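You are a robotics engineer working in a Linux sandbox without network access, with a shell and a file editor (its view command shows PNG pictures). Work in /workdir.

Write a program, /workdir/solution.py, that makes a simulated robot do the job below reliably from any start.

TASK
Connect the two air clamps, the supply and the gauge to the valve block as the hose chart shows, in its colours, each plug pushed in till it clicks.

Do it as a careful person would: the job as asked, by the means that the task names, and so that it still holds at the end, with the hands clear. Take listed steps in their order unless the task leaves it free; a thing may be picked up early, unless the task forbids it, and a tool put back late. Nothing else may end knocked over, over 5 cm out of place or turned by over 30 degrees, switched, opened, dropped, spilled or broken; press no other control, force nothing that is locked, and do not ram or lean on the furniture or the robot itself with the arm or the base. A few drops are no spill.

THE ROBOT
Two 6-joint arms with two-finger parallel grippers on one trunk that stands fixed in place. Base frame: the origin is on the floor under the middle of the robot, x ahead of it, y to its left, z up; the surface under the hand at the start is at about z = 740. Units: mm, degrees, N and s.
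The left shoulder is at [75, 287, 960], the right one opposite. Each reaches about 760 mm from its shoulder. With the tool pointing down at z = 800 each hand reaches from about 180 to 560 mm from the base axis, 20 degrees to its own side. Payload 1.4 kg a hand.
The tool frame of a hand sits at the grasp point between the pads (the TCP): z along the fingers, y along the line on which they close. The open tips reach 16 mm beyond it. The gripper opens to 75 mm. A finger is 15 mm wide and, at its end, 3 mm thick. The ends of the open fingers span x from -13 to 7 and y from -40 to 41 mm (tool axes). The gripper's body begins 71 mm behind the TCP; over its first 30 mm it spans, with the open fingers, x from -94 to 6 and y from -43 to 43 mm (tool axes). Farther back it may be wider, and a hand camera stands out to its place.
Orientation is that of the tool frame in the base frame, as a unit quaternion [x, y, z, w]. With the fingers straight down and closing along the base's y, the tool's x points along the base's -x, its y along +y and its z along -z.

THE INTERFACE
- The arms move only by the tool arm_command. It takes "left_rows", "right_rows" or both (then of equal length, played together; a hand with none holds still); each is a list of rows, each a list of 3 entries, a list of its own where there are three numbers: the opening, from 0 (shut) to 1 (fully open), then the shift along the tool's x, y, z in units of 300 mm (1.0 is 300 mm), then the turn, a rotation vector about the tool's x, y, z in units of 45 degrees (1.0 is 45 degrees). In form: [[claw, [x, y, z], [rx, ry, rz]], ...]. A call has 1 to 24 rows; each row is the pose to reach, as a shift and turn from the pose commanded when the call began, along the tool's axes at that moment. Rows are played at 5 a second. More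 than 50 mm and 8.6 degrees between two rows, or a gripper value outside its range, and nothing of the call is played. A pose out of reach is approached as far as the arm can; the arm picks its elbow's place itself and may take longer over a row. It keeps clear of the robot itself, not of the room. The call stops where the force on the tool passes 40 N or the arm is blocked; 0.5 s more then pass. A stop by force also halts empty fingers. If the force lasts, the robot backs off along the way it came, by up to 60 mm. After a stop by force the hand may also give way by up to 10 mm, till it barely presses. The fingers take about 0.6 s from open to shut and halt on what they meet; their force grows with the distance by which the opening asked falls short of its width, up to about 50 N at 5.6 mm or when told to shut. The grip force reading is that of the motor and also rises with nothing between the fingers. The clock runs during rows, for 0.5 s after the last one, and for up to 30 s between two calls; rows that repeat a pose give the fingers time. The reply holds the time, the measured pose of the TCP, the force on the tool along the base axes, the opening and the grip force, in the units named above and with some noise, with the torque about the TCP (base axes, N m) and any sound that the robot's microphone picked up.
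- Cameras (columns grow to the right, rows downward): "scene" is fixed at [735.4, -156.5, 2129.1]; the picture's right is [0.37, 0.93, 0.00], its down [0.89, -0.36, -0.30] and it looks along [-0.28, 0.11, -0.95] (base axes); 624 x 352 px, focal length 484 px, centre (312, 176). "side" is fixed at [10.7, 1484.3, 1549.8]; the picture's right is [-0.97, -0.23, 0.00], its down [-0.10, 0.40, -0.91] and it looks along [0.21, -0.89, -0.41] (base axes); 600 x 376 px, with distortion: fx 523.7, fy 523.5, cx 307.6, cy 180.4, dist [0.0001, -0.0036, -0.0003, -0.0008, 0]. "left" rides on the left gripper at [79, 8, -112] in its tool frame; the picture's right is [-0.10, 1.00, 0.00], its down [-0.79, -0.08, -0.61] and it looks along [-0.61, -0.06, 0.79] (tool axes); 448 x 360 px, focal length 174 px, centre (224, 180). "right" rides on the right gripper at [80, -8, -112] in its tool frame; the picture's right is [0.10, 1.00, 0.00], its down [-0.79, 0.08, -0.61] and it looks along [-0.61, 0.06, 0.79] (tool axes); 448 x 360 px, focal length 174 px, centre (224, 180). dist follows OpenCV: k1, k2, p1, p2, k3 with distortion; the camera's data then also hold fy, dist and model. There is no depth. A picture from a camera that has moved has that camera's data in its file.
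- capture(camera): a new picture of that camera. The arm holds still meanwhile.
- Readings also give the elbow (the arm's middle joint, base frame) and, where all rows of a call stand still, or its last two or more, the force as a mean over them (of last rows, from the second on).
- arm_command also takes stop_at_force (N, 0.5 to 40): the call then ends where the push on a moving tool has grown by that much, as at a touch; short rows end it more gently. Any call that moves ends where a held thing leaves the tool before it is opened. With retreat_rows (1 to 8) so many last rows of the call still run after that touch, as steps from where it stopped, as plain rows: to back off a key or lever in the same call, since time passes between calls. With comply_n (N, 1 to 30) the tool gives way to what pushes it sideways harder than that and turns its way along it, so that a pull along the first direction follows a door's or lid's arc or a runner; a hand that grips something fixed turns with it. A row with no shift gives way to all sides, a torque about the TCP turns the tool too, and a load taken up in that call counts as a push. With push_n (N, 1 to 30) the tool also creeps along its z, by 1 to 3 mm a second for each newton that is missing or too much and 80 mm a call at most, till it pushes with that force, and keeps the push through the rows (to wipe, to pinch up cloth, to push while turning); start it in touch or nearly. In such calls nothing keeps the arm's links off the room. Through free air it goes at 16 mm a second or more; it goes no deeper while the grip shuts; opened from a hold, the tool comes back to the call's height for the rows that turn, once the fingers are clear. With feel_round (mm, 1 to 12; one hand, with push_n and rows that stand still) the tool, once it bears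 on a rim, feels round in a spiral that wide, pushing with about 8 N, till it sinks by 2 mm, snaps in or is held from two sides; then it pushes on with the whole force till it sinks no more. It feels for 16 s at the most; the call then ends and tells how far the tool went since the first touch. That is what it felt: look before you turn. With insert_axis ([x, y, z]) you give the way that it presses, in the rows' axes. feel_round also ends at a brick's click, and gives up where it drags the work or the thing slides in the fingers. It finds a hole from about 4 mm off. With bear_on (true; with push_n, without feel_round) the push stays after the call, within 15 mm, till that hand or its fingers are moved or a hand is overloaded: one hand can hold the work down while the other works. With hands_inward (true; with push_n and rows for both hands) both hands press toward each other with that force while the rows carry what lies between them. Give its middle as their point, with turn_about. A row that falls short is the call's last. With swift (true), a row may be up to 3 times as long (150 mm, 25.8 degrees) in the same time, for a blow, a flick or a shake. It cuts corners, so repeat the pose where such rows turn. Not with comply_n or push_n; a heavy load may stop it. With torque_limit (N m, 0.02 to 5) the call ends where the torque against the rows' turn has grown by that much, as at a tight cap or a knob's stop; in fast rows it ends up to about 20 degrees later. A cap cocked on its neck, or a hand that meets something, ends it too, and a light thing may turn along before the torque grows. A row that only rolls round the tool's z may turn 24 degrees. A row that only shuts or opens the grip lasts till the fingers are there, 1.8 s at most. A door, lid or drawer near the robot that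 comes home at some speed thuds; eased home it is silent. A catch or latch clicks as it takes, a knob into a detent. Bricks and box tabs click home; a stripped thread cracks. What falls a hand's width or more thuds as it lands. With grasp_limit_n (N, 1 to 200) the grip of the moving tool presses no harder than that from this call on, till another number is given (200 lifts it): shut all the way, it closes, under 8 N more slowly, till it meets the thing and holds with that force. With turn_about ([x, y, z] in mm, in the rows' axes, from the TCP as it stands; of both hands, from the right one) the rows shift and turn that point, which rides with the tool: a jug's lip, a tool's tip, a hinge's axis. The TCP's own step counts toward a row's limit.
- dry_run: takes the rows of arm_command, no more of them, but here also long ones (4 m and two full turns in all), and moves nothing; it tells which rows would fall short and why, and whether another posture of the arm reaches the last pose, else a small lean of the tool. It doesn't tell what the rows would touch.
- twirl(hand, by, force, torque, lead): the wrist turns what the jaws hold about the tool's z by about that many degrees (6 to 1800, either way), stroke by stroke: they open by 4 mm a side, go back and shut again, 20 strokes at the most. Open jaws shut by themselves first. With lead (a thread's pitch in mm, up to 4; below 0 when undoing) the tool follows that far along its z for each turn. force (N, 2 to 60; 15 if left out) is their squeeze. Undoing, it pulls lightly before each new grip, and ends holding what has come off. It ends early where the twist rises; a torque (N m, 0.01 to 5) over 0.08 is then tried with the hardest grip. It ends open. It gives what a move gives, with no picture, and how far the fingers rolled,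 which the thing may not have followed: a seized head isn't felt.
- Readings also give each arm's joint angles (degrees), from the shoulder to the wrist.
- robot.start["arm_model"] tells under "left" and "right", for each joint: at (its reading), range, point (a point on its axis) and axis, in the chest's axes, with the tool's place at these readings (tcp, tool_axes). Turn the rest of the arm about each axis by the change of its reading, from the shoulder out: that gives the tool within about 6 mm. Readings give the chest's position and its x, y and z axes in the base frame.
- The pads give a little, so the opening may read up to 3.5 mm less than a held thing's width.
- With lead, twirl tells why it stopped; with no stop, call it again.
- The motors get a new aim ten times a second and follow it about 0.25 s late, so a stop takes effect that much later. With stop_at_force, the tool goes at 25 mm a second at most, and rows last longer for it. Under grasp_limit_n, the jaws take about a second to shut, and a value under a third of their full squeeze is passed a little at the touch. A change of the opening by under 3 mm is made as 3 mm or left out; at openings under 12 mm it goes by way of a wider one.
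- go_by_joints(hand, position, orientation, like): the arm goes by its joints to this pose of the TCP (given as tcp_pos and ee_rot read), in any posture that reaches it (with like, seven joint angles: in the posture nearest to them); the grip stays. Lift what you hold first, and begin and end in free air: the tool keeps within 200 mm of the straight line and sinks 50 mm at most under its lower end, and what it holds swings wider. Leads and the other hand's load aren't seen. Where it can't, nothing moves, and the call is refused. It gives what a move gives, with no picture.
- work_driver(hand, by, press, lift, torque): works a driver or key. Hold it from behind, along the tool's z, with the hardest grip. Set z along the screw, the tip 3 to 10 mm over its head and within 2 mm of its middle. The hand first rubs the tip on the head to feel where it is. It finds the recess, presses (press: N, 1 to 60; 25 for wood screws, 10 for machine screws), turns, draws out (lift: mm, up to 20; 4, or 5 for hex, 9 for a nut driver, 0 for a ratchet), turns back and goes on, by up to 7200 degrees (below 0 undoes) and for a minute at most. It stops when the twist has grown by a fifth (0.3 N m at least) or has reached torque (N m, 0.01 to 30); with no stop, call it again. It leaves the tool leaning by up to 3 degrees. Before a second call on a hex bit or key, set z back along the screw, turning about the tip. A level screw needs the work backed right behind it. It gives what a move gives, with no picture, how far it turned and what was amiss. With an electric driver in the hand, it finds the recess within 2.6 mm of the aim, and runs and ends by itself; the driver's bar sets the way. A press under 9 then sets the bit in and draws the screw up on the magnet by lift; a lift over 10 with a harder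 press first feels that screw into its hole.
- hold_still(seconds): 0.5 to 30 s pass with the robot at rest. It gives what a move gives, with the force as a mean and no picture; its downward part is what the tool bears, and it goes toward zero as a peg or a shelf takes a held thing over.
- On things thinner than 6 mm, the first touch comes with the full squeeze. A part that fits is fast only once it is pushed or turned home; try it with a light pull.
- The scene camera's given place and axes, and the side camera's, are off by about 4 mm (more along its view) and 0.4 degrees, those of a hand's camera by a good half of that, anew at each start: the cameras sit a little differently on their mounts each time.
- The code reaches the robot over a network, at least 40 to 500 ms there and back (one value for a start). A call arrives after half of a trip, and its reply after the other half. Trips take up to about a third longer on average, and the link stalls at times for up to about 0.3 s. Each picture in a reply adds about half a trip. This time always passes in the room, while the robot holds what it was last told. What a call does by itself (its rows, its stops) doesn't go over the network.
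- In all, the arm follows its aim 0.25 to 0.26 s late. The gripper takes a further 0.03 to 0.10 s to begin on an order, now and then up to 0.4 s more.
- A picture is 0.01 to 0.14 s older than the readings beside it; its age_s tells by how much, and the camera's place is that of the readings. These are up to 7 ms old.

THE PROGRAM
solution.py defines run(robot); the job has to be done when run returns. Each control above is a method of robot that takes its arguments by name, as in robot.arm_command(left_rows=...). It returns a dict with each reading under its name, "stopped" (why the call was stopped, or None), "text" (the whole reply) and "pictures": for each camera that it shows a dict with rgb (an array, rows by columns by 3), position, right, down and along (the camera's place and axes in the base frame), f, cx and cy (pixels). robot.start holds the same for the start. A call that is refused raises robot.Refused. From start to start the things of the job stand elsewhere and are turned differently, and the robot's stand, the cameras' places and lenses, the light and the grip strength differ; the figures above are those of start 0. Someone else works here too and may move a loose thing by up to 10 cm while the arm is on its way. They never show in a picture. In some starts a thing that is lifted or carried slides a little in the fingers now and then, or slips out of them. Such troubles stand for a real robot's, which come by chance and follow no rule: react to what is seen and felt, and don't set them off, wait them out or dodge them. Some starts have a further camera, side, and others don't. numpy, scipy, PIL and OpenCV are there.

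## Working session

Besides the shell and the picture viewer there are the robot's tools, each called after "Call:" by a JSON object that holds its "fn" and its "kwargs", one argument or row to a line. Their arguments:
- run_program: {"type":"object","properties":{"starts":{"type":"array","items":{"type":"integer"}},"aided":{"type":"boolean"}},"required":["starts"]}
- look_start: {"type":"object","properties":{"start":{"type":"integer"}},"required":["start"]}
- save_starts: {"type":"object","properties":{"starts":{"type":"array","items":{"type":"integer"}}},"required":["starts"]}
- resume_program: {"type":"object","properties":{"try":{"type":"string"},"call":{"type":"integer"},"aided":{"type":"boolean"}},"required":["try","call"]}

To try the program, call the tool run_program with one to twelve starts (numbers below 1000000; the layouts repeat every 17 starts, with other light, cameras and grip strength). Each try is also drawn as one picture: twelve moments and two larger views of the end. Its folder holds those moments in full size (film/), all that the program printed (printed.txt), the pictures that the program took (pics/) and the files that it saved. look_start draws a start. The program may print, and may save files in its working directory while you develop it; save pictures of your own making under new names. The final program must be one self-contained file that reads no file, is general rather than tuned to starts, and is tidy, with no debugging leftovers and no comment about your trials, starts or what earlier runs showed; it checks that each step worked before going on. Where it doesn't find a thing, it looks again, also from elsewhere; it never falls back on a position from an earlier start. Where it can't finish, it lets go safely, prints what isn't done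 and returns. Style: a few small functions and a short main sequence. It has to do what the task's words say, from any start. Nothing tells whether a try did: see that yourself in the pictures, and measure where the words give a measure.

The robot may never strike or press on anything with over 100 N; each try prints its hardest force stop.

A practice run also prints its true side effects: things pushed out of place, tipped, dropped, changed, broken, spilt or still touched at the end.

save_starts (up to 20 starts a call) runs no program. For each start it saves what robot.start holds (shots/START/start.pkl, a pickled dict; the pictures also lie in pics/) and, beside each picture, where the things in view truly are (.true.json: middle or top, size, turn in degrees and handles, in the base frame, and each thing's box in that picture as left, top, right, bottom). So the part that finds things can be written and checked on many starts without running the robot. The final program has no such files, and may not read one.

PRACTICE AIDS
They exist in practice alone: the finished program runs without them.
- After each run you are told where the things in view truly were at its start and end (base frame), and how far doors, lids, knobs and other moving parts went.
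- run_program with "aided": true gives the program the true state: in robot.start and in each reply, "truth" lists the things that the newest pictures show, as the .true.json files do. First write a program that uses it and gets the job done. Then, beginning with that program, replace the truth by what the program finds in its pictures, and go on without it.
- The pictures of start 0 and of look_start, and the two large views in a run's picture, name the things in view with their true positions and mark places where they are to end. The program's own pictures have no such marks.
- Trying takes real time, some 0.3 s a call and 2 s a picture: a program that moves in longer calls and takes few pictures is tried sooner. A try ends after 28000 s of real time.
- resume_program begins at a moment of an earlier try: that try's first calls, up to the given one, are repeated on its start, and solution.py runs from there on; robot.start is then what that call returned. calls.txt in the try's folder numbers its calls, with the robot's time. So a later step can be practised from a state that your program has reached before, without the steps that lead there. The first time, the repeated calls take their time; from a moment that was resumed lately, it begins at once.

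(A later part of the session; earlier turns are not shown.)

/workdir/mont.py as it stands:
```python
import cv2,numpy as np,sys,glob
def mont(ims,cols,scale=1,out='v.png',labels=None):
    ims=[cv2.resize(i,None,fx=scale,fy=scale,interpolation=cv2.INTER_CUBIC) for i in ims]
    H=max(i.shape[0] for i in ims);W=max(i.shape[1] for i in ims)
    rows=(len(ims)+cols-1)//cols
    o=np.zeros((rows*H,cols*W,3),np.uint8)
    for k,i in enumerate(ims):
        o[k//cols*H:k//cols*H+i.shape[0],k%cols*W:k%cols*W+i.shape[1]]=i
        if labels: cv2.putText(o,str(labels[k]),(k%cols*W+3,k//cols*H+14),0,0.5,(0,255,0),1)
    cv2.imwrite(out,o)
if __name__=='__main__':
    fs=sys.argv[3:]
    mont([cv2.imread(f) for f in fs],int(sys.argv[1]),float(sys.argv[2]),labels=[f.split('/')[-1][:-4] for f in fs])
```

```bash
cd /workdir && cat src/job.py
```

```text
def park(arm):
    arm.move((np.array([230, arm.sign * 400, 980]) - np.r_[arm.row.state[:2], 0], tool_axes(0, 0)))


def find_row(arm):
    """Looks for the row of ports, then at it from several sides to learn the arm's errors. Tells whether it found it."""
    lookouts = ((330, 60, 900, 40), (360, 160, 900, 35), (340, -20, 880, 40), (400, 60, 920, 30), (320, 110, 930, 35),
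                (380, 20, 880, 35), (390, 120, 880, 35))
    for x, y, z, tilt in lookouts:
        arm.move((np.array([x, arm.sign * y, z]) - np.r_[arm.row.state[:2], 0], tool_axes(0, tilt)))
        arm.look()
        if arm.oriented:
            for x, y, z, yaw, tilt in ((-80, 70, 830, 0, 35), (-90, 180, 830, 25, 25), (-110, 330, 850, -25, 30)):
                arm.move((np.array([x, arm.sign * y, z]), tool_axes(arm.sign * yaw, tilt)))
                arm.look()
            break
    park(arm)
    return arm.oriented


def survey(arm, again, missed):
    """A far view and two near ones of this arm's side, from elsewhere when it looks again."""
    views, shift = [], np.array([[0, 0], [-25, -65], [15, 65]][again % 3])
    for x, y, z in ((-200, 150, 950), (-80, 320, 860), (-80, 110, 860)):
        place = np.r_[(shift + [x, y]) * [1, arm.sign], z]
        arm.move((place, tool_axes(0, 0)))
        if arm.angles[3] > WRIST_BEND:
            arm.move((place - 12 * AHEAD, tool_axes(0, 10)))
        views.append(arm.look())
    return Scene(views, arm.row.filled, missed)


def grasp_pose(plug, along=0, tilt=TILT):
    """The fingertips beside the back of the sleeve, or so far along the plug's axis from there."""
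    R = tool_axes(plug.yaw, tilt)
    pinch = plug.at(along - 8) + along / 8 * UP
    return np.r_[pinch[:2], max(pinch[2] - 2, REST_Z)] - 11.5 * R[:, 2], R


def clears_units(p, R):
    """Whether the gripper's body stays before the units or over them."""
    x, y, z = (p + grid([-94], [-43, 0, 43], [-71]) @ R.T).T
    return all((x < 12) | (z > np.where(abs(y) > 300, 885, 856)))


def lean_for(arm, plug, along=0, tilts=(TILT, TILT + 8, TILT - 8, 10, 0, 45)):
    """The first of these tilts at which the hand gets at a plug, or None."""
    for tilt in tilts:
        p, R = grasp_pose(plug, along, tilt)
        margins = [-20, 0, 56], [-12, 0, -3], [8, -12 * arm.sign, -6]
        if clears_units(p, R) and arm.reaches(*((p + margin, R) for margin in margins)):
            return tilt


def find_again(view, plug):
    """Corrects a plug's pose by a close view. Tells whether it still lies there."""
    spots = plug.at(*grid(np.arange(-15, 16, 1.5), np.arange(-7.5, 8, 1.5)).T)
    near = [other for other in find_plugs(view, plug.colour, spots, plug.dip) if other.axes[:, 0] @ plug.axes[:, 0] > 0.9]
    sigma = np.array([3, 3, 4 if plug.raised else 1.2, 4, 5])
    fits = [fit_plug([view], guess, sigma, (5, 3, 2, 1.5, 1.5), grounded=not plug.raised) for guess in near[:1] + [plug]]
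    found = max(fits, key=lambda fit: fit.score)
    if found.score < 0.5 and not near:
        return False
    plug.centre = found.centre + 0.5 * ((plug.centre - found.centre) @ found.axes[:, 0]) * found.axes[:, 0]
    plug.axes = found.axes
    return True


def steer(arm, p, R, lean, weights):
    """Aims beyond a pose to get the hand there against hoses and friction, as long as that helps. Returns that lean."""
    worst = 20
    for _ in range(3):
        miss = (p - arm.pose()[0]) * weights
        if not 3 < norm(miss) < worst or norm(lean + miss) > 24:
            break
        arm.glide([p + lean, p + lean + miss, p + lean + miss], (2, 7), R, (0.7, 0.2))
        lean, worst = lean + miss, 0.85 * norm(miss)
    return lean


def straddle(arm, p, R, above, aside):
    """Comes down aside with shut fingers, slides over the plug, which nudges raised hoses away, opens and goes down."""
    low = p + 0.42 * above
    arm.glide([p + above, p + above + aside, low + aside, low], (3, 4, 6) if aside.any() else (0, 4, 0), R, (0.8, 0.6))
    arm.gap = OPEN_GAP
    arm.glide([low, low], [9], R, (0.7, 0.1))
    lean = steer(arm, low, R, np.zeros(3), [1, 1, 0.5])
    arm.glide([low + lean, p + lean, p + lean], (8, 3), R, (0.7, 0.3))
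    return steer(arm, p, R, lean, [0.7, 0.6, 1])


def pick(arm, scene, plug, along, tilt):
    """Takes a plug, presses it flat on the table if its hose props it up, and draws it out from under what is above.

    Tells whether the fingers hold something of the right width.
    """
    p, R = grasp_pose(plug, along, tilt)
    above, arm.gap = turn(plug.yaw * UP) @ [-13, 0, 54], SHUT_GAP
    arm.move((np.r_[(p + above)[:2], 860], R), (p + above + 8 * UP, R))
    arm.wobble(p + above, R)
    if not find_again(arm.look(), plug):
        return False
    (p, R), out = grasp_pose(plug, along, tilt), 0 * UP if plug.raised else scene.way_out(plug, along)
    lean = straddle(arm, p, R, above, out * (cramp(plug, scene.hoses, 25, along * plug.axes[:, 0]) > 0.1))
    if any(abs((arm.pose()[0] - p) @ turn(plug.yaw * UP)) > [8, 12, 7]):
        return False
    flat = np.r_[p[:2], REST_Z - 11.5 * R[2, 2]]
    if along == 0 and p[2] > flat[2] + 1.5 and not plug.raised:
        arm.grip(LIGHT_GAP)
        arm.glide([p + lean, flat + lean, flat + lean], (8, 3), R)
        steer(arm, flat, R, lean, [0, 0, 1])
        p = flat
    arm.grip(SHUT_GAP)
    thinnest = 11.5 if along == 0 else 3.2
    return thinnest < arm.width < 15.5 and arm.move((p + out + 6 * UP, R), stride=12) and arm.width > thinnest


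def carry(arm, goal, height, axes):
    """Lifts the held plug so high and brings the hand down on the goal."""
    p, R = arm.pose()
    way = (np.r_[p[:2], max(height, p[2])], R), (np.r_[min(goal[0], -85), goal[1], height], axes), (goal, axes)
    for k in range(len(way)):
        if arm.move(*way[k:], stride=20):
            break


def passes_fitted(arm, y):
    low, high = sorted((arm.pose()[0][1], y))
    return any(low - 25 < PORT_Y[port] < high + 25 for port in arm.row.filled)


def let_go(arm):
    arm.grip(OPEN_GAP)
    p, R = arm.pose()
    clear = p - 45 * R[:, 2]
    clear[0] = max(clear[0], min(p[0], -145))
    arm.move((clear, R), (np.r_[clear[:2], 870], R))


def held_plug(view, colour, tilt):
    """A plug that was taken at this tilt, in the tool's frame, if it still sits well enough to be pushed in."""
    p, R = view.tool
    axes = R @ tool_axes(0, tilt).T
    guess = Plug(colour, p + 11.5 * R[:, 2] + 8 * axes[:, 0], axes)
    plug = max((fit_plug([view], guess, np.array([4, 3.5, 1.5, 8, 1.5]), start=start) for start in (0, 7, -7)),
               key=lambda plug: plug.score)
    slid = (plug.centre - guess.centre) @ plug.axes[:, 0]
    if view.gap < 11 or plug.score < 0.3 or not -7 < slid < 12 or norm(turn_of(plug.axes @ axes.T)) > 14:
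        return None
    return Plug(colour, (plug.centre - p) @ R, R.T @ plug.axes)


def before(arm, port):
    """The place of the plug's nose from which the hand's camera sees the bore over it, between the fingers."""
    return PORTS[port] + [-24, 3 * arm.sign, -7]


def line_up(arm, port, tilt):
    """Brings the held plug level before the port. Returns its nose in the tool's frame and the tool's axes, or None."""
    R = tool_axes(0, tilt)
    nose = (NOSE * AHEAD - GRIP) @ R
    for aside in (0, 0, 4, -4):
        goal = before(arm, port) + aside * LEFT
        arm.wobble(goal + [-11, 0, 4.5] - R @ nose, R)
        arm.creep(nose, goal)
        view = arm.look()
        held = held_plug(view, COLOUR[port], tilt)
        if held is None:
            return None
        nose, level = held.at(NOSE), turn(AHEAD * -np.degrees(np.arcsin(held.axes[1, 2]))) @ held.axes.T
        if norm(turn_of(level @ R.T)) > 4:
            R = level
        elif port in view.ports or len(view.ports) > 2:
            break
    return nose, R


def touch(arm, nose, mouth):
    """Creeps ahead till the nose meets the port, and returns its place, or None if something holds it back before.

    A nose that is late is farther back on the camera's line of sight than it seemed, hence higher, so the way sinks.
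    """
    def creep(depth, rise):
        arm.creep(nose, mouth + [depth, 0, rise])
        p, R = arm.pose()
        return p + R @ nose - mouth - [depth, 0, rise]

    creep(-13, -3)
    if not any(norm(creep(-5 + k, -0.3) * [0.5, 1, 1]) < 2.2 + k for k in range(3)):
        return None
    for depth, rise in ((9, -1), (16, -3.5), (23, -6)):
        x, y, z = creep(depth, rise) + [depth, 0, rise]
        if x < depth - 2:
            break
    return mouth + [x, y, max(z, -0.42 * x - 1)]


def press(arm, place, R, force):
    """Pushes the plug ahead with this force and eases off. Returns how far the hand has gone from the place."""
    ramp = np.linspace(0, force, 2 + force // 4)[1:]
    forces = np.r_[1, 2, ramp, [force] * 3, ramp[-2::-1], 0]
    offsets = arm.dither(len(forces), 0.45)
    offsets[:2] = 0
    arm.strain([place + 4 * AHEAD] * len(forces), R, offsets, forces)
    return arm.pose()[0] - place


def push_home(arm, port, R):
    """Pushes a plug that has entered its bore until it clicks, taking a fresh grip between the pushes."""
    for force in (35, 35, 37):
        press(arm, arm.pose()[0], R, force)
        if arm.clicked:
            break
        arm.grip(OPEN_GAP - 3)
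        R = tool_axes(0, TILT)
        arm.wobble(seated(port).at(-6, 0, -3) + GRIP, R)
        arm.grip(SHUT_GAP)
        if arm.width < 11:
            break
    return arm.clicked


def insert(arm, port, tilt):
    """Feels for the bore with the held plug and pushes it home. Tells whether it clicked."""
    for aside, up in ((0, 0.8), (0, 2.3), (2.2, 1.5), (-2.2, 1.5), (0, 4), (0, -1.5)):
        lined = line_up(arm, port, tilt)
        place = touch(arm, lined[0], PORTS[port] + [0, aside, up]) if lined else None
        if place is None:
            break
        (nose, R), arm.clicked = lined, False
        went = press(arm, place - R @ nose, R, 13)
        entered = 1.5 < went[0] < 13 and norm(went[1:]) < 6
        if arm.clicked or entered and push_home(arm, port, R):
            return True
        forces = np.interp(np.arange(11), [0, 3, 5, 8], [0, 1, 1, 0]) * (-10 if entered else -1)
        arm.strain(arm.pose()[0] - np.outer(np.interp(np.arange(11), [5, 10], [0, 30]), AHEAD), R, arm.dither(11, 0.6), forces)
        if arm.width < 11:
            break
    return False


def connect(arm, scene, plug, tilt):
    """Takes a plug to its port and pushes it home, or else lays it down before the port."""
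    waiting = Plug(plug.colour, before(arm, plug.port) - (NOSE + 11) * AHEAD + 4 * UP, np.eye(3))
    goal, R = waiting.centre + GRIP + scene.way_out(waiting), tool_axes(0, tilt)
    if pick(arm, scene, plug, 0, tilt):
        over = passes_fitted(arm, goal[1])
        if over and plug.mate.port not in scene.filled and plug.yaw * np.sign(plug.centre[1] - goal[1]) > 20:
            arm.move((arm.pose()[0] + 5 * UP, R))
        carry(arm, goal, goal[2] + 42 * over, R)
        if insert(arm, plug.port, tilt):
            arm.row.filled.add(plug.port)
        elif arm.width > 11:
            arm.move((goal - 30 * AHEAD, R), (goal - [30, 0, 38], R), stride=15)
    else:
        scene.missed.append(plug.at(0))
    let_go(arm)


def shift(arm, scene, plug, spots):
    """Lays a plug down at the first of the spots that the arm reaches, taking it wherever it is easiest to get at."""
    ways = sorted((0, -20, -42, -64), key=lambda along: scene.effort(plug, along) - along / 120)
    along, tilt = next(((along, tilt) for along in ways if (tilt := lean_for(arm, plug, along)) is not None), (0, None))
    spot = next((spot for spot in spots[:30] if lean_for(arm, spot, tilts=[TILT])), None)
    if spot and tilt is not None and pick(arm, scene, plug, along, tilt):
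        goal, R = grasp_pose(spot, along, tilt)
        carry(arm, goal - 2 * UP, 832 if passes_fitted(arm, goal[1]) else goal[2] + 25, R)
    else:
        scene.missed.append(plug.at(along))
    let_go(arm)


def within_reach(arm, plug):
    return any(lean_for(arm, plug, along) is not None for along in (0, -42))


def step(arm, scene, ports, shifts):
    """Fits a plug to one of these ports, or first moves what would make trouble. Tells whether it found work."""
    plugs = sorted((plug for plug in scene.plugs if plug.port in ports), key=scene.cost)
    plug = next((plug for plug in plugs if within_reach(arm, plug)), None)
    if plug is None:
        return False
    tilt, ends = lean_for(arm, plug, tilts=(TILT, TILT + 8, TILT - 8)), (plug, plug.mate)
    coming = ports & {plug.port, plug.mate.port}
    stuck = tilt is None or scene.effort(plug) > 2.3 + 0.7 * shifts[plug.port]
    movers = [plug] if stuck else [other for other in scene.plugs if (
        plug.mate.port not in scene.filled if other in ends else scene.harm(other, coming) > 0.4)]
    moves = {other: scene.moves(other, coming) for other in movers if within_reach(arm, other)}
    gains = {other: moves[other][0][0] - scene.effort(other) for other in moves}
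    mover = max(gains, key=gains.get, default=None)
    if stuck or mover and gains[mover] > 0.35 + 0.1 * shifts[plug.port] ** 2:
        shift(arm, scene, mover, [spot for _, spot in moves[mover]])
        shifts[plug.port] += 1
    else:
        connect(arm, scene, plug, tilt)
    return True


def untangle(arm, scene, ports):
    """Draws the outermost plug whose hose could not be followed farther out. Tells whether there is one."""
    strays = [plug for plug in scene.plugs if plug.port is None and plug.colour in map(COLOUR.get, ports)]
    for plug in sorted(strays, key=lambda plug: scene.effort(plug) - arm.sign * plug.centre[1] / 50):
        if within_reach(arm, plug):
            spots = [spot for _, spot in scene.moves(plug, set()) if arm.sign * (spot.centre - plug.centre)[1] > 50]
            shift(arm, scene, plug, spots)
            return True
    return False


def serve(arm, ports, missed, shifts):
    """Fills these ports stage by stage as far as this arm can. Tells whether any was empty."""
    again, idle = 0, 0
    for count in range(STEPS):
        scene = survey(arm, again, missed)
        empty = ports - scene.filled
        if not empty or idle > 3:
            return count > 0
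        due = empty if idle > 2 else empty & STAGES[min(map(STAGE.get, empty))]
        idle = 0 if step(arm, scene, due, shifts) or idle == 2 and untangle(arm, scene, due) else idle + 1
        again = again + 1 if empty.isdisjoint(scene.filled) else 0
    return True


def work(left, right):
    """Each arm fills its half of the row, then both help where they reach, till a last look finds all ports filled."""
    row, missed, shifts = left.row, [], np.zeros(len(PORTS))
    serve(right, STAGES[0], missed, shifts)
    park(right)
    for k, arm in enumerate([left, right] * ROUNDS):
        mine = (arm.sign * PORT_Y > 0) | (k > 1) & (arm.sign * (PORT_Y + row.state[1]) > -80)
        busy = serve(arm, set(np.nonzero(mine)[0].tolist()), missed, shifts)
        park(arm)
        if not busy and len(row.filled) == len(PORTS):
            return


def run(robot):
    row = Row()
    arms = [Arm(robot, side, row) for side in ("left", "right")]
    try:
        park(arms[1])
        if all([find_row(arm) for arm in arms]):
            work(*arms)
    except robot.Refused as refusal:
        print("Stopped by a refused call:", refusal)
        for arm in arms:
            let_go(arm)
    for port in sorted(set(range(len(PORTS))) - row.filled):
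        print(f"Not done: no {COLOUR[port]} plug has clicked into {PORT_NAMES[port]}.")
```

```bash
cd /workdir && cat src/dbg.py; cat mk.sh; cat sm.py; cat t2.py; cat ed.py; ls; ls runs 2>/dev/null | tail -30
```

```text
import pickle as _pk, time as _tm, sys as _sys, traceback as _tb
np.set_printoptions(suppress=True,precision=1,linewidth=170,floatmode='fixed',sign=' ')
LOG=[];EV=[];TAG=[''];TRUTH=[None];CALLS=[0];ARMS={}
class _Counting:
    def __init__(s,r): s._r=r;s.start=r.start;s.Refused=r.Refused
    def __getattr__(s,n):
        f=getattr(s._r,n)
        def g(**k):
            r=f(**k);CALLS[0]+=1
            x=[l for l in r['text'].split('\n') if 'out of reach' in l or not l.startswith(('left','right','clock','chest','stops so','taken'))] if n!='dry_run' else []
            if x: P('   !',[y.replace('; the commanded pose is now the measured one','').replace('stopped in ','')[:130] for y in x])
            return r
        return g
_F=open('dbg.txt','w');_print=print
def print(*a,**k): _print(*a,file=_F,flush=True)
def P(*a): print(f'[{CALLS[0]}]',*a)
def _look(self):
    r=self.robot.capture(camera=self.side);picture=r['pictures'][self.side];TRUTH[0]=r.get('truth')
    v=self.register(picture)
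    LOG.append(dict(pic=dict(picture,rgb=cv2.imencode('.png',picture['rgb'])[1]),side=self.side,place=v.place,axes=v.axes,tool=v.tool,gap=v.gap,seen=v.ports,angles=self.angles,reading=self.reading,state=self.row.state.copy(),cov=self.row.cov.copy(),filled=set(self.row.filled),tag=_sys._getframe(1).f_code.co_name,truth=TRUTH[0],call=CALLS[0]))
    v.n=len(LOG)-1
    return v
Arm.look=_look
_init=Arm.__init__
def _i(self,*a): _init(self,*a);ARMS[self.side]=self
Arm.__init__=_i
SNAP={}
def snap():
    a=ARMS['left'];SNAP[CALLS[0]]=dict(state=a.row.state.copy(),cov=a.row.cov.copy(),filled=set(a.row.filled),arms={k:dict(aim=x.aim,gap=x.gap,looked=x.looked,oriented=x.oriented) for k,x in ARMS.items()})
def dump():
    _pk.dump(LOG,open('log.pkl','wb'));_pk.dump(SNAP,open('snap.pkl','wb'))
def rel(a):
    p,R=a.pose();k=abs(PORT_Y-p[1]).argmin();return f'{p-[0,PORT_Y[k],PORT_Z] if TAG[0]=="insert" else p} {turn_of(R@tool_axes(0,TILT).T)} w{a.width} t{a.reply["clock"]:.0f}'
def wrap(name,after,owner=None,before=None):
    f=getattr(owner,name) if owner else globals()[name]
    def g(*a,**k):
        if not owner and name in('pick','insert','survey','carry','let_go'): TAG[0]=name;snap()
        if before: before(*a,**k)
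        r=f(*a,**k);after(r,*a,**k);return r
    setattr(owner,name,g) if owner else globals().__setitem__(name,g)
def ps(p): return f'{p.colour} {p.centre[:2].round().astype(int)} y{p.yaw:.0f} d{p.dip:.0f} s{p.score:.2f}'+(f' RAISED{p.centre[2]:.0f}' if p.raised else '')
LIMIT=[1400]
def _sv(r,arm,again,missed):
    if arm.reply['clock']>LIMIT[0]: raise TimeoutError
    P('SURVEY',arm.side,'pic',len(LOG)-3,sorted(arm.row.filled),f't{arm.reply["clock"]:.0f}')
    for p in sorted(r.plugs,key=lambda p:-p.centre[1]):
        if arm.sign*p.centre[1]>-160: print('       ',ps(p),'->',p.port,f'e{r.effort(p):.2f}','' if p.port is None else f'c{r.cost(p):.2f}')
wrap('survey',_sv)
wrap('connect',lambda *a:None,before=lambda arm,sc,p,t:P('CONNECT',ps(p),'->',p.port,'tilt',round(t)))
wrap('shift',lambda *a:None,before=lambda arm,sc,p,a:P('SHIFT',ps(p),'to',a[0].centre[:2].round().astype(int),round(a[0].yaw)))
wrap('find_again',lambda r,v,p:P('   again',ps(p) if r else None,'pic',len(LOG)-1))
wrap('pick',lambda r,arm,sc,p,*a:P('  pick',a,r,rel(arm)))
wrap('straddle',lambda r,arm,p,R,ab,a:P('   aside',a,'lean',r) if a.any() or r.any() else 0)
wrap('way_out',lambda r,sc,p,al=0:r.any() and P('   out' if p.centre[2]<775 else '   lane',r),Scene)
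wrap('carry',lambda r,arm,g,h,R:P('  carry',g,round(h),'err',arm.pose()[0]-g,'w',arm.width))
wrap('let_go',lambda r,arm:None)
def _hp(r,v,c,t):
    T=tool_axes(0,TILT);P('  held',None if r is None else f'{T@r.centre} {turn_of(T@r.axes)}','w',v.gap,'ports',LOG[-1]['seen'],'pic',len(LOG)-1)
wrap('held_plug',_hp)
NOSE_T=[np.zeros(3)]
def _n(arm):
    p,R=arm.pose();n=p+R@NOSE_T[0];k=abs(PORT_Y-n[1]).argmin();return f'{n-PORTS[k]} {turn_of(R@tool_axes(0,TILT).T)}'
def _cr(r,arm,tip,goal):
    NOSE_T[0]=tip;p,R=arm.pose()
    if goal[0]>0: P('   touch',_n(arm),'prev',*EV[-2:])
    EV.append(p+R@tip-goal)
wrap('creep',_cr,Arm)
def _st(r,arm,p,R,s,f=0):
    if TAG[0]!='insert' or np.ndim(f)==0: P('   wob',len(p),arm.pose()[0]-p[-1],'F',np.array(arm.reply[arm.side+'_wrist_force']))
    else: P(f'   push {f[abs(f).argmax()]:.0f}',_n(arm))
wrap('strain',_st,Arm)
wrap('insert',lambda r,arm,port,t:P(' insert',port,r))
_lc=link_costs
def link_costs(v,pl):
    r=_lc(v,pl);print('      links',pl[0].colour,[f'P{p.port}' if p.port is not None else int(p.centre[1]) for p in pl],r[np.triu_indices(len(pl),1)]);return r
_run=run
def run(robot):
    print('wall',_tm.strftime('%H:%M:%S'))
    try: main(_Counting(robot))
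    except Exception: _tb.print_exc(file=_F)
    dump()
    _print('FILLED',len(ARMS['left'].row.filled))
    print('FILLED',sorted(ARMS['left'].row.filled),'cpu',round(_tm.process_time()),'wall',_tm.strftime('%H:%M:%S'))
main=_run
def restore(robot,run,call):
    S=_pk.load(open(__import__('glob').glob(f'/workdir/runs/{run}*/snap.pkl')[0],'rb'))[call];CALLS[0]=call
    row=Row();row.state,row.cov,row.filled=S['state'],S['cov'],S['filled']
    arms=[Arm(robot,s,row) for s in('left','right')] if 'left_joint angles' in robot.start else None
    for a in arms:
        a.__dict__.update(S['arms'][a.side])
    return arms
def truth_of(arm,colour,origin,port):
    r=arm.robot.capture(camera=arm.side);m=np.r_[origin,0]+PORTS[port]
    t=min((t for t in r['truth'] if t['name']==colour+' hose plug'),key=lambda t:norm(np.array(t['centre'])-m))
    LOG.append(dict(pic=r['pictures'][arm.side]))
    return f"TRUE nose {np.array(t['centre'])+[26,0,0]-m} yaw {t['yaw']+90} tilt {t['tilt']} pic {len(LOG)-1}"
#!/bin/bash
cd /workdir; cat $(for f in "$@"; do echo src/$f.py; done) > solution.py; python3 -m py_compile solution.py
import sys,re,glob
d=glob.glob(f'runs/{sys.argv[1]}' if 'start' in sys.argv[1] else f'runs/{sys.argv[1]}*')[0];f=(glob.glob(d+'/dbg.txt')+[d+'/printed.txt'])[0];out=''
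for l in open(f):
    l=l.rstrip();m=re.match(r'\[(\d+)\]\s*(.*)',l)
    if not m:
        if l.startswith(('FILLED','Not done','Traceback','Stopped')) or 'Error' in l: out+='\n'+l
        continue
    n,t=m.groups();t=re.sub(r'\[\s+','[',re.sub(r'\s+',' ',t)).replace('np.float64','')
    if t.startswith('SURVEY'): w=t.split();out+=f'\n[{n}] {w[1][0].upper()} p{w[3]} {w[-1]} '
    elif t.startswith(('CONNECT','SHIFT')): out+=t.replace('CONNECT','C').replace('SHIFT','S')+' '
    elif t.startswith('aside'): out+='a(%s,%s) '%tuple(str(round(float(x))) for x in re.findall(r'-?\d+(?:\.\d)?',t)[:2])
    elif t.startswith('lane'): out+='LANE(%s,%s) '%tuple(str(round(float(x))) for x in re.findall(r'-?\d+(?:\.\d)?',t)[:2])
    elif t.startswith('again None'): out+='LOST '
    elif t.startswith('pick'):
        a=re.match(r'pick \((-?\d+), \(?(-?\d+)',t);out+=f"pick{a.group(1) if a.group(1)!='0' else ''}{'+' if 'True' in t else 'FAIL'} "
    elif t.startswith('held'): out+='h0 ' if 'None' in t else 'h%.0f '%float(re.findall(r'-?\d+\.\d',t)[4]) if 0 else ('hNone ' if 'None' in t else 'h ')
    elif t.startswith('touch'): out+='t(%s,%s,%s) '%tuple(re.findall(r'-?\d+\.\d',t)[:3])
    elif t.startswith('push'): out+='%sN:%s '%(t.split()[1],re.findall(r'-?\d+\.\d',t)[0])
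    elif t.startswith('insert'): out+='OK' if 'True' in t else 'NO'
    elif t.startswith('!'):
        for k,v in (('snap','*'),('pop','POP '),('thud','THUD '),('passed its limit','F40 '),('out of reach','o'),('left the','SLIP '),('leave','SLIP ')):
            if k in t: out+=v
out=re.sub(r' d-?\d s',' s',out).replace(' tilt 30','').replace('a(0,0) ','').replace('pick+ h t','t')
if len(sys.argv)>2: out=re.sub(r't\([^)]*\) 13N:[\d.]+ \*35N:[\d.]+ OK','OK',out)
print(out)
from lib import *
L=logs(sys.argv[1]);ids=list(map(int,sys.argv[4:]))
mont([up(bgr(L[i],float(sys.argv[3]))) for i in ids],int(sys.argv[2]),labels=[f"{i} {L[i].get('tag')} {L[i].get('seen')}" for i in ids])
def sub(f,a,b):
    s=open(f'/workdir/src/{f}.py').read();assert s.count(a)==1,(f,a,s.count(a));open(f'/workdir/src/{f}.py','w').write(s.replace(a,b))
__pycache__
ba.py
dev.py
ed.py
head0.py
held.pkl
kin.py
lib.py
load.log
mk.sh
mont.py
o1.txt
o2.txt
pics
plan_old.py
runs
shots
sm.py
solution.py
src
src_v0
src_v1
src_v2
src_v3
src_v4
src_v5
src_v6
start0
t1.py
t10.py
t11.py
t12.py
t13.py
t14.py
t15.py
t16.py
t17.py
t18.py
t19.py
t2.py
t20.py
t3.py
t4.py
t5.py
t6.py
t7.py
t8.py
t9.py
t_det.py
t_reach.py
v.png
v0.png
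v1.png
v2.png
040_start1
041_start1
042_start0
043_start0
044_start0
045_start2
046_start2
047_start2
048_start1
049_start1
050_start1
051_start4
052_start4
053_start0
053_start10
053_start13
053_start16
053_start3
053_start6
054_start18
054_start19
054_start22
054_start23
054_start24
054_start25
054_start26
054_start28
054_start29
054_start31
054_start32
```

```bash
cd /workdir && cp -r src src_v7 && for s in 24 23 26 29 19; do echo "== $s"; python3 sm.py 054_start$s x | head -30 | cut -c1-330; done
```

```text
== 24
o
[26] R p8 t44 S blue [-90 -237] y32 s0.92 to [-80 -309] -23 pick+ o
[53] R p12 t88 S blue [-133 -148] y27 s0.94 to [-80 -172] 8 pick-20+ 
[79] R p16 t132 C red [-68 -119] y11 s0.87 -> 10 t(2.6,-0.6,-1.0) 13N:9.9 35N:14.9 *35N:25.2 OKo
[114] R p21 t206 
[121] L p24 t222 S red [-53 39] y12 s0.90 to [-110 -9] -14 pick+ 
[148] L p28 t269 C blue [-109 174] y5 s0.92 -> 1 OK
[180] L p33 t333 S red [-118 15] y-48 s0.92 to [-110 -15] -10 pick+ 
[203] L p37 t373 C blue [-87 76] y-35 s0.85 -> 5 OK
[230] L p42 t432 C red [-48 106] y-12 s0.82 -> 2 OK
[259] L p47 t492 C red [-111 3] y-51 s0.93 -> 4 OK
[286] L p52 t551 C yellow [-32 353] y31 s0.81 -> 3 tilt 38 t(4.8,0.2,0.3) 13N:9.5 35N:15.9 *35N:16.5 OK
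[322] L p57 t631 C yellow [-106 305] y50 s0.91 -> 0 OK
[349] L p62 t689 o
[357] R p65 t705 C red [-89 -59] y42 s0.62 -> 6 t(6.7,1.4,-0.6) 13N:14.8 o35N:9.1 o35N:8.0 o37N:11.0 o-10N:12.5 h0 NOo
[403] R p71 t806 C red [-95 -18] y54 s0.91 -> 6 t(5.8,0.7,-0.4) 13N:19.5 o-1N:10.8 h t(3.2,2.6,3.5) 13N:-5.0 -1N:-35.3 h t(4.1,1.5,-0.3) 13N:11.1 o35N:11.3 -10N:-28.9 NO
[452] R p78 t917 S red [19 16] y0 s0.62 to [-80 -32] 50 LOST pick-64FAIL o
[483] R p82 t951 o
[491] R p85 t966 
[506] R p88 t983 o
[514] R p91 t997 S blue [-81 -169] y8 s0.87 to [-110 -85] 50 pick+ o
[542] R p95 t1043 
[557] R p98 t1060 o
[565] R p101 t1075 S red [21 -4] y3 s0.42 to [-80 -28] 50 LOST pick-64FAIL o
[591] R p105 t1107 S red [14 26] y-2 s0.72 to [-80 -28] 50 LOST pick-64FAIL 
[627] R p109 t1143 S red [10 5] y1 s0.68 to [-80 -31] 50 LOST pick-64FAIL o
[653] R p113 t1175 S red [21 0] y4 s0.44 to [-80 -30] 50 LOST pick-64FAIL o
[679] R p117 t1208 S red [14 26] y-2 s0.65 to [-80 -28] 50 LOST pick-64FAIL 
[715] R p121 t1244 S red [18 14] y-2 s0.64 to [-80 -28] 50 LOST pick-20FAIL o
[747] R p125 t1279 S red [12 -7] y4 s0.44 to [-80 -31] 50 LOST pick-42FAIL 
== 23
o
[26] R p8 t33 o
[34] R p11 t45 S blue [-56 -223] y14 s0.87 to [-110 -313] -28 pick+ 
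[61] R p15 t81 C red [-88 -98] y-10 s0.92 -> 10 OKo
[92] R p20 t134 
[99] L p23 t148 S red [-82 53] y18 s0.94 to [-80 95] 22 pick+ 
[124] L p27 t179 C blue [-53 176] y-4 s0.82 -> 5 OK
[155] L p32 t229 C blue [-81 200] y39 s0.91 -> 1 OK
[183] L p37 t279 C red [-74 81] y23 s0.96 -> 2 OK
[212] L p42 t328 C red [-82 -68] y-53 s0.87 -> 4 t(7.3,0.6,-0.4) OK
[241] L p47 t381 C yellow [-29 339] y-1 s0.78 -> 3 OK
[270] L p52 t431 C yellow [-100 293] y45 s0.90 -> 0 OK
[298] L p57 t481 o
[306] R p60 t494 C red [-67 56] y65 s0.69 RAISED790 -> 6 pick+ h h0 NOF40 o
[336] R p66 t549 C red [-58 -34] y41 s0.82 -> 6 OKo
[365] R p71 t601 C blue [-70 -149] y4 s0.81 -> 7 t(1.4,1.5,-4.0) 13N:1.4 -1N:-30.0 h OKo
[403] R p77 t668 C blue [-94 -274] y-45 s0.64 -> 9 OKo
[432] R p82 t720 C white [-59 -288] y-59 s0.97 -> 8 OKo
[465] R p87 t776 C white [-172 -312] y-69 s0.97 -> 11 t(5.9,-0.2,-0.5) 13N:11.5 35N:17.1 *35N:18.4 OKo
[498] R p92 t838 
[505] L p95 t848 
FILLED [0, 1, 2, 3, 4, 5, 6, 7, 8, 9, 10, 11] cpu 82 wall 19:41:42
== 26

[25] R p8 t33 C red [-95 -49] y8 s0.91 -> 10 pick+ h h t(2.6,0.2,-0.1) 13N:8.6 35N:13.1 *35N:18.8 OK
[62] R p14 t102 o
[70] L p17 t117 S red [-56 6] y11 s0.90 to [-110 -54] -25 pick+ o
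[101] L p21 t162 C blue [-133 152] y23 s0.92 -> 5 OKo
[134] L p26 t220 C blue [-162 231] y69 s0.94 -> 1 OKo
[164] L p31 t276 C red [-87 99] y1 s0.84 -> 2 OKo
[195] L p36 t328 C red [-107 -52] y-52 s0.86 -> 4 t(2.7,-0.2,-0.1) 13N:8.1 35N:13.4 *35N:19.9 OKo
[231] L p41 t399 C yellow [-157 301] y-25 s0.91 -> 3 F40 pickFAIL o
[252] L p45 t430 C yellow [-154 301] y-24 s0.94 -> 3 pick+ SLIP h0 NO
[278] L p50 t474 C yellow [-145 298] y-23 s0.88 -> 3 OKo
[309] L p55 t528 C yellow [-114 296] y51 s0.93 -> 0 OKo
[338] L p60 t581 
[345] R p63 t593 C red [-74 60] y67 s0.79 RAISED782 -> 6 pick+ h0 NO
[368] R p68 t635 C red [-96 -18] y51 s0.86 -> 6 t(1.9,-0.4,-0.7) 13N:8.8 35N:12.2 *35N:21.7 OK
[401] R p73 t701 C blue [-103 -179] y-29 s0.95 -> 9 t(2.7,1.0,-0.1) 13N:5.2 35N:13.2 *35N:17.2 OK
[435] R p78 t762 C blue [-43 -90] y9 s0.89 -> 7 OK
[463] R p83 t811 C white [-46 -285] y10 s0.90 -> 8 t(2.7,-0.1,-0.7) 13N:5.1 35N:14.3 *35N:17.0 OK
[496] R p88 t871 C white [-84 -293] y-41 s0.97 -> 11 OK
[524] R p93 t920 
[532] L p96 t932 
FILLED [0, 1, 2, 3, 4, 5, 6, 7, 8, 9, 10, 11] cpu 75 wall 19:42:46
== 29

[25] R p8 t30 S blue [-130 -176] y-6 s0.96 to [-80 -152] 2 pick+ 
[52] R p12 t62 C red [-92 -53] y27 s0.86 -> 10 t(3.4,0.3,-0.8) 13N:9.3 35N:13.1 *35N:19.6 OK
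[85] R p17 t121 
[92] L p20 t135 C blue [-98 153] y6 s0.91 -> 1 t(4.7,0.5,-1.3) 13N:10.7 35N:15.5 *35N:22.6 OK
[128] L p25 t195 C blue [-83 55] y-36 s0.88 -> 5 pick+ h h t(3.1,-2.0,-1.2) 13N:3.3 -1N:-29.9 h h t(5.1,-0.2,-0.6) 13N:10.6 35N:17.0 *35N:20.6 OK
[175] L p33 t285 C red [-33 111] y-9 s0.82 -> 2 t(1.2,0.2,-2.3) 13N:7.2 35N:14.1 *35N:16.1 OK
[208] L p38 t343 C red [-68 34] y-31 s0.89 -> 4 a(0,18) t(4.3,1.8,-1.3) 13N:11.5 35N:14.2 *35N:24.9 OK
[243] L p43 t412 C yellow [-102 320] y20 s0.93 -> 3 pick+ h0 NO
[269] L p48 t454 C yellow [-112 306] y33 s0.91 -> 0 t(2.8,-3.8,-4.1) 13N:3.0 -1N:-29.9 h OK
[307] L p54 t522 C yellow [-99 124] y-43 s0.92 -> 3 pick+ h h t(9.3,-0.3,0.6) OK
[341] L p60 t584 
[348] R p63 t596 C red [-99 -42] y48 s0.89 -> 6 OK
[375] R p68 t645 C blue [-82 -154] y-7 s0.92 -> 7 OK
[404] R p73 t692 C blue [-116 -269] y-55 s0.95 -> 9 t(0.1,-0.2,-7.1) 13N:0.3 -1N:-30.1 h t(2.7,0.2,1.0) 13N:8.1 35N:13.8 *35N:14.9 OK
[445] R p79 t770 C white [-61 -329] y1 s0.90 -> 8 t(5.5,0.2,-0.1) 13N:11.4 35N:15.4 *35N:22.1 OK
[478] R p84 t828 C white [-100 -303] y-48 s0.93 -> 11 OK
[506] R p89 t877 
[513] L p92 t887 
FILLED [0, 1, 2, 3, 4, 5, 6, 7, 8, 9, 10, 11] cpu 72 wall 19:41:20
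== 19

[25] R p8 t43 S blue [-140 -160] y31 s0.93 to [-80 -94] 20 pick+ 
[50] R p12 t86 S blue [-77 -247] y-7 s0.94 to [-110 -277] -35 pick+ 
[75] R p16 t131 C red [-36 -125] y2 s0.88 -> 10 OK
[107] R p21 t198 
[114] L p24 t214 C blue [-139 162] y-21 s0.90 -> 5 F40 OK
[146] L p29 t281 C blue [-88 260] y48 s0.90 -> 1 pick+ h h t(3.4,0.0,-1.4) 13N:10.6 35N:17.4 *35N:16.4 OK
[180] L p35 t361 C red [-128 13] y11 s0.93 -> 2 t(4.0,0.4,-0.7) 13N:10.1 35N:15.3 *35N:19.0 OK
[214] L p40 t438 C red [-119 -108] y-64 s0.73 -> 4 OK
[242] L p45 t503 C yellow [-66 318] y66 s0.85 -> 3 OK
[273] L p50 t572 C yellow [-170 313] y73 s0.90 -> 0 OK
[301] L p55 t636 
[308] R p58 t651 C red [-49 -28] y38 s0.83 -> 6 t(5.2,-1.2,-2.0) 13N:5.2 -1N:-24.2 h t(4.6,-1.3,-0.7) 13N:4.5 -1N:-25.6 h OK
[354] R p65 t761 C blue [-58 -143] y-14 s0.87 -> 7 OK
[384] R p70 t824 C blue [-100 -255] y-47 s0.95 -> 9 a(0,-3) OK
[411] R p75 t886 C white [-73 -318] y13 s0.87 -> 8 pick+ h h OK
[443] R p81 t957 C white [-94 -293] y-44 s0.92 -> 11 OK
[471] R p86 t1019 
[478] L p89 t1033 
FILLED [0, 1, 2, 3, 4, 5, 6, 7, 8, 9, 10, 11] cpu 72 wall 19:44:40
```

```bash
cd /workdir && cat lib.py; cat t13.py; cat t15.py; cat src/r1.py; free -g; nproc
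```

```text
import pickle,sys,glob,numpy as np,cv2
from mont import mont
def load(*parts):
    g={}
    exec('\n'.join(open(f'/workdir/src/{p}.py').read() for p in parts),g);return g
def logs(run):
    L=pickle.load(open(sorted(glob.glob(f'/workdir/runs/{run}/log.pkl' if 'start' in run else f'/workdir/runs/{run}*/log.pkl'))[0],'rb'))
    for l in L:
        if l['pic']['rgb'].ndim<3: l['pic']['rgb']=cv2.imdecode(l['pic']['rgb'],1)
    return L
np.set_printoptions(suppress=True,precision=1,linewidth=170)
def vw(g,l):
    v=g['View'](l['pic']);v.place,v.axes,v.tool,v.gap,v.ports=l['place'],l['axes'],l['tool'],l['gap'],l['seen'];return v
def rowof(g,l):
    r=g['Row']();r.state=l['state'].copy();r.cov=l['cov'].copy();r.filled=set(l['filled']);return r
def bgr(l,Z=1,gamma=.8):
    im=(255*(l['pic']['rgb'][...,::-1]/255.)**gamma).astype(np.uint8)
    return cv2.resize(im,None,fx=Z,fy=Z,interpolation=cv2.INTER_CUBIC)
def up(im): return np.ascontiguousarray(im[::-1,::-1])
def dots(im,v,P,Z,col=(0,255,0),r=1):
    for q in (v.project(np.reshape(P,(-1,3)))+.5)*Z: cv2.circle(im,tuple(np.clip(q,-9999,9999).round().astype(int).tolist()),r,col,-1)
def crop(im,v,c,Z,half=(30,30)):
    u=((v.project(c)+.5)*Z).round().astype(int)
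    return cv2.getRectSubPix(im,(int(2*half[0]*Z),int(2*half[1]*Z)),(float(u[0]),float(u[1])))
from lib import *
import time
g=load('core','plug','plan');globals().update({k:g[k] for k in g if not k.startswith('__')})
L=logs(sys.argv[1])
ks=list(map(int,sys.argv[2:])) or [i for i in range(len(L)-2) if all(l.get('tag')=='survey' for l in L[i:i+3]) and L[i]['tool'][0][2]>920]
for k in ks:
    V=[vw(g,l) for l in L[k:k+3]];fill=set(L[k+2]['filled']);sg=1 if L[k]['side']=='left' else -1
    sc=Scene(V,fill,[]);print('--',k,sorted(fill),' '.join(f'{p.colour[0]}({p.centre[0]:.0f},{p.centre[1]:.0f},{p.yaw:.0f})>{p.port}'+(f':{sc.cost(p):.1f}' if p.port is not None and sg*PORT_Y[p.port]>0 else '') for p in sorted(sc.plugs,key=lambda p:-p.centre[1]) if sg*p.centre[1]>-150))
    empty={p for p in range(12) if sg*PORT_Y[p]>0}-fill
    if not empty: continue
    due=empty&STAGES[min(map(STAGE.get,empty))]
    mine=[p for p in sc.plugs if p.port in due]
    if not mine: continue
    plug=min(mine,key=sc.cost);coming={plug.port,plug.mate.port}&due;H={o:sc.harm(o,coming) for o in sc.plugs if o not in(plug,plug.mate)}
    movers=[o for o,h in H.items() if h>.4]+[e for e in (plug,plug.mate) if plug.mate.port not in fill]
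    print('     next',plug.port,f'e{sc.effort(plug):.2f} out',sc.way_out(plug)[:2],' | '.join(f'{o.colour[0]}{o.centre[1]:.0f} h{H.get(o,0):.1f} g{(m:=sc.moves(o,coming)[0])[0]-sc.effort(o):.2f}>({m[1].centre[0]:.0f},{m[1].centre[1]:.0f},{m[1].yaw:.0f})' for o in movers))
from lib import *
g=load('core','plug','plan','job');globals().update({k:g[k] for k in g if not k.startswith('__')})
L=logs(sys.argv[1]);ims=[]
for k in map(int,sys.argv[3:]):
    view=vw(g,L[k]);p,R=view.tool;axes=R@tool_axes(0,30).T
    guess=Plug(sys.argv[2],p+11.5*R[:,2]+8*axes[:,0],axes);im=bgr(L[k],5)
    for st,col in zip((0,7,-7),((0,255,0),(255,0,0),(0,255,255))):
        f=fit_plug([view],guess,np.array([4,3.5,1.5,8,1.5]),start=st)
        print(k,st,(f.centre-guess.centre)@axes,turn_of(axes.T@f.axes),round(f.score,2))
        dots(im,view,f.at(*outline((view.place-f.centre)@f.axes,True)[0].T),5,col)
    t=min((t for t in L[k]['truth'] if t['name']==sys.argv[2]+' hose plug'),key=lambda t:-t['centre'][2]+norm(np.array(t['centre'][:2])-L[k]['state'][:2]-p[:2]))
    print('   truth',(np.array(t['centre'])-np.r_[L[k]['state'][:2],0]-2*AHEAD-guess.centre)@axes,t['yaw']+90,t['tilt'],L[k]['state'][:3])
    ims.append(up(crop(im,view,guess.centre,5,(45,50))))
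mont(ims,4)

def main(robot):
    arms=restore(robot,'049',449);LIMIT[0]=robot.start['clock']+130
    serve(arms[1],set(range(6,12)),[],np.zeros(12))
               total        used        free      shared  buff/cache   available
Mem:               3           0           3           0           0           3
Swap:              0           0           0
2
```

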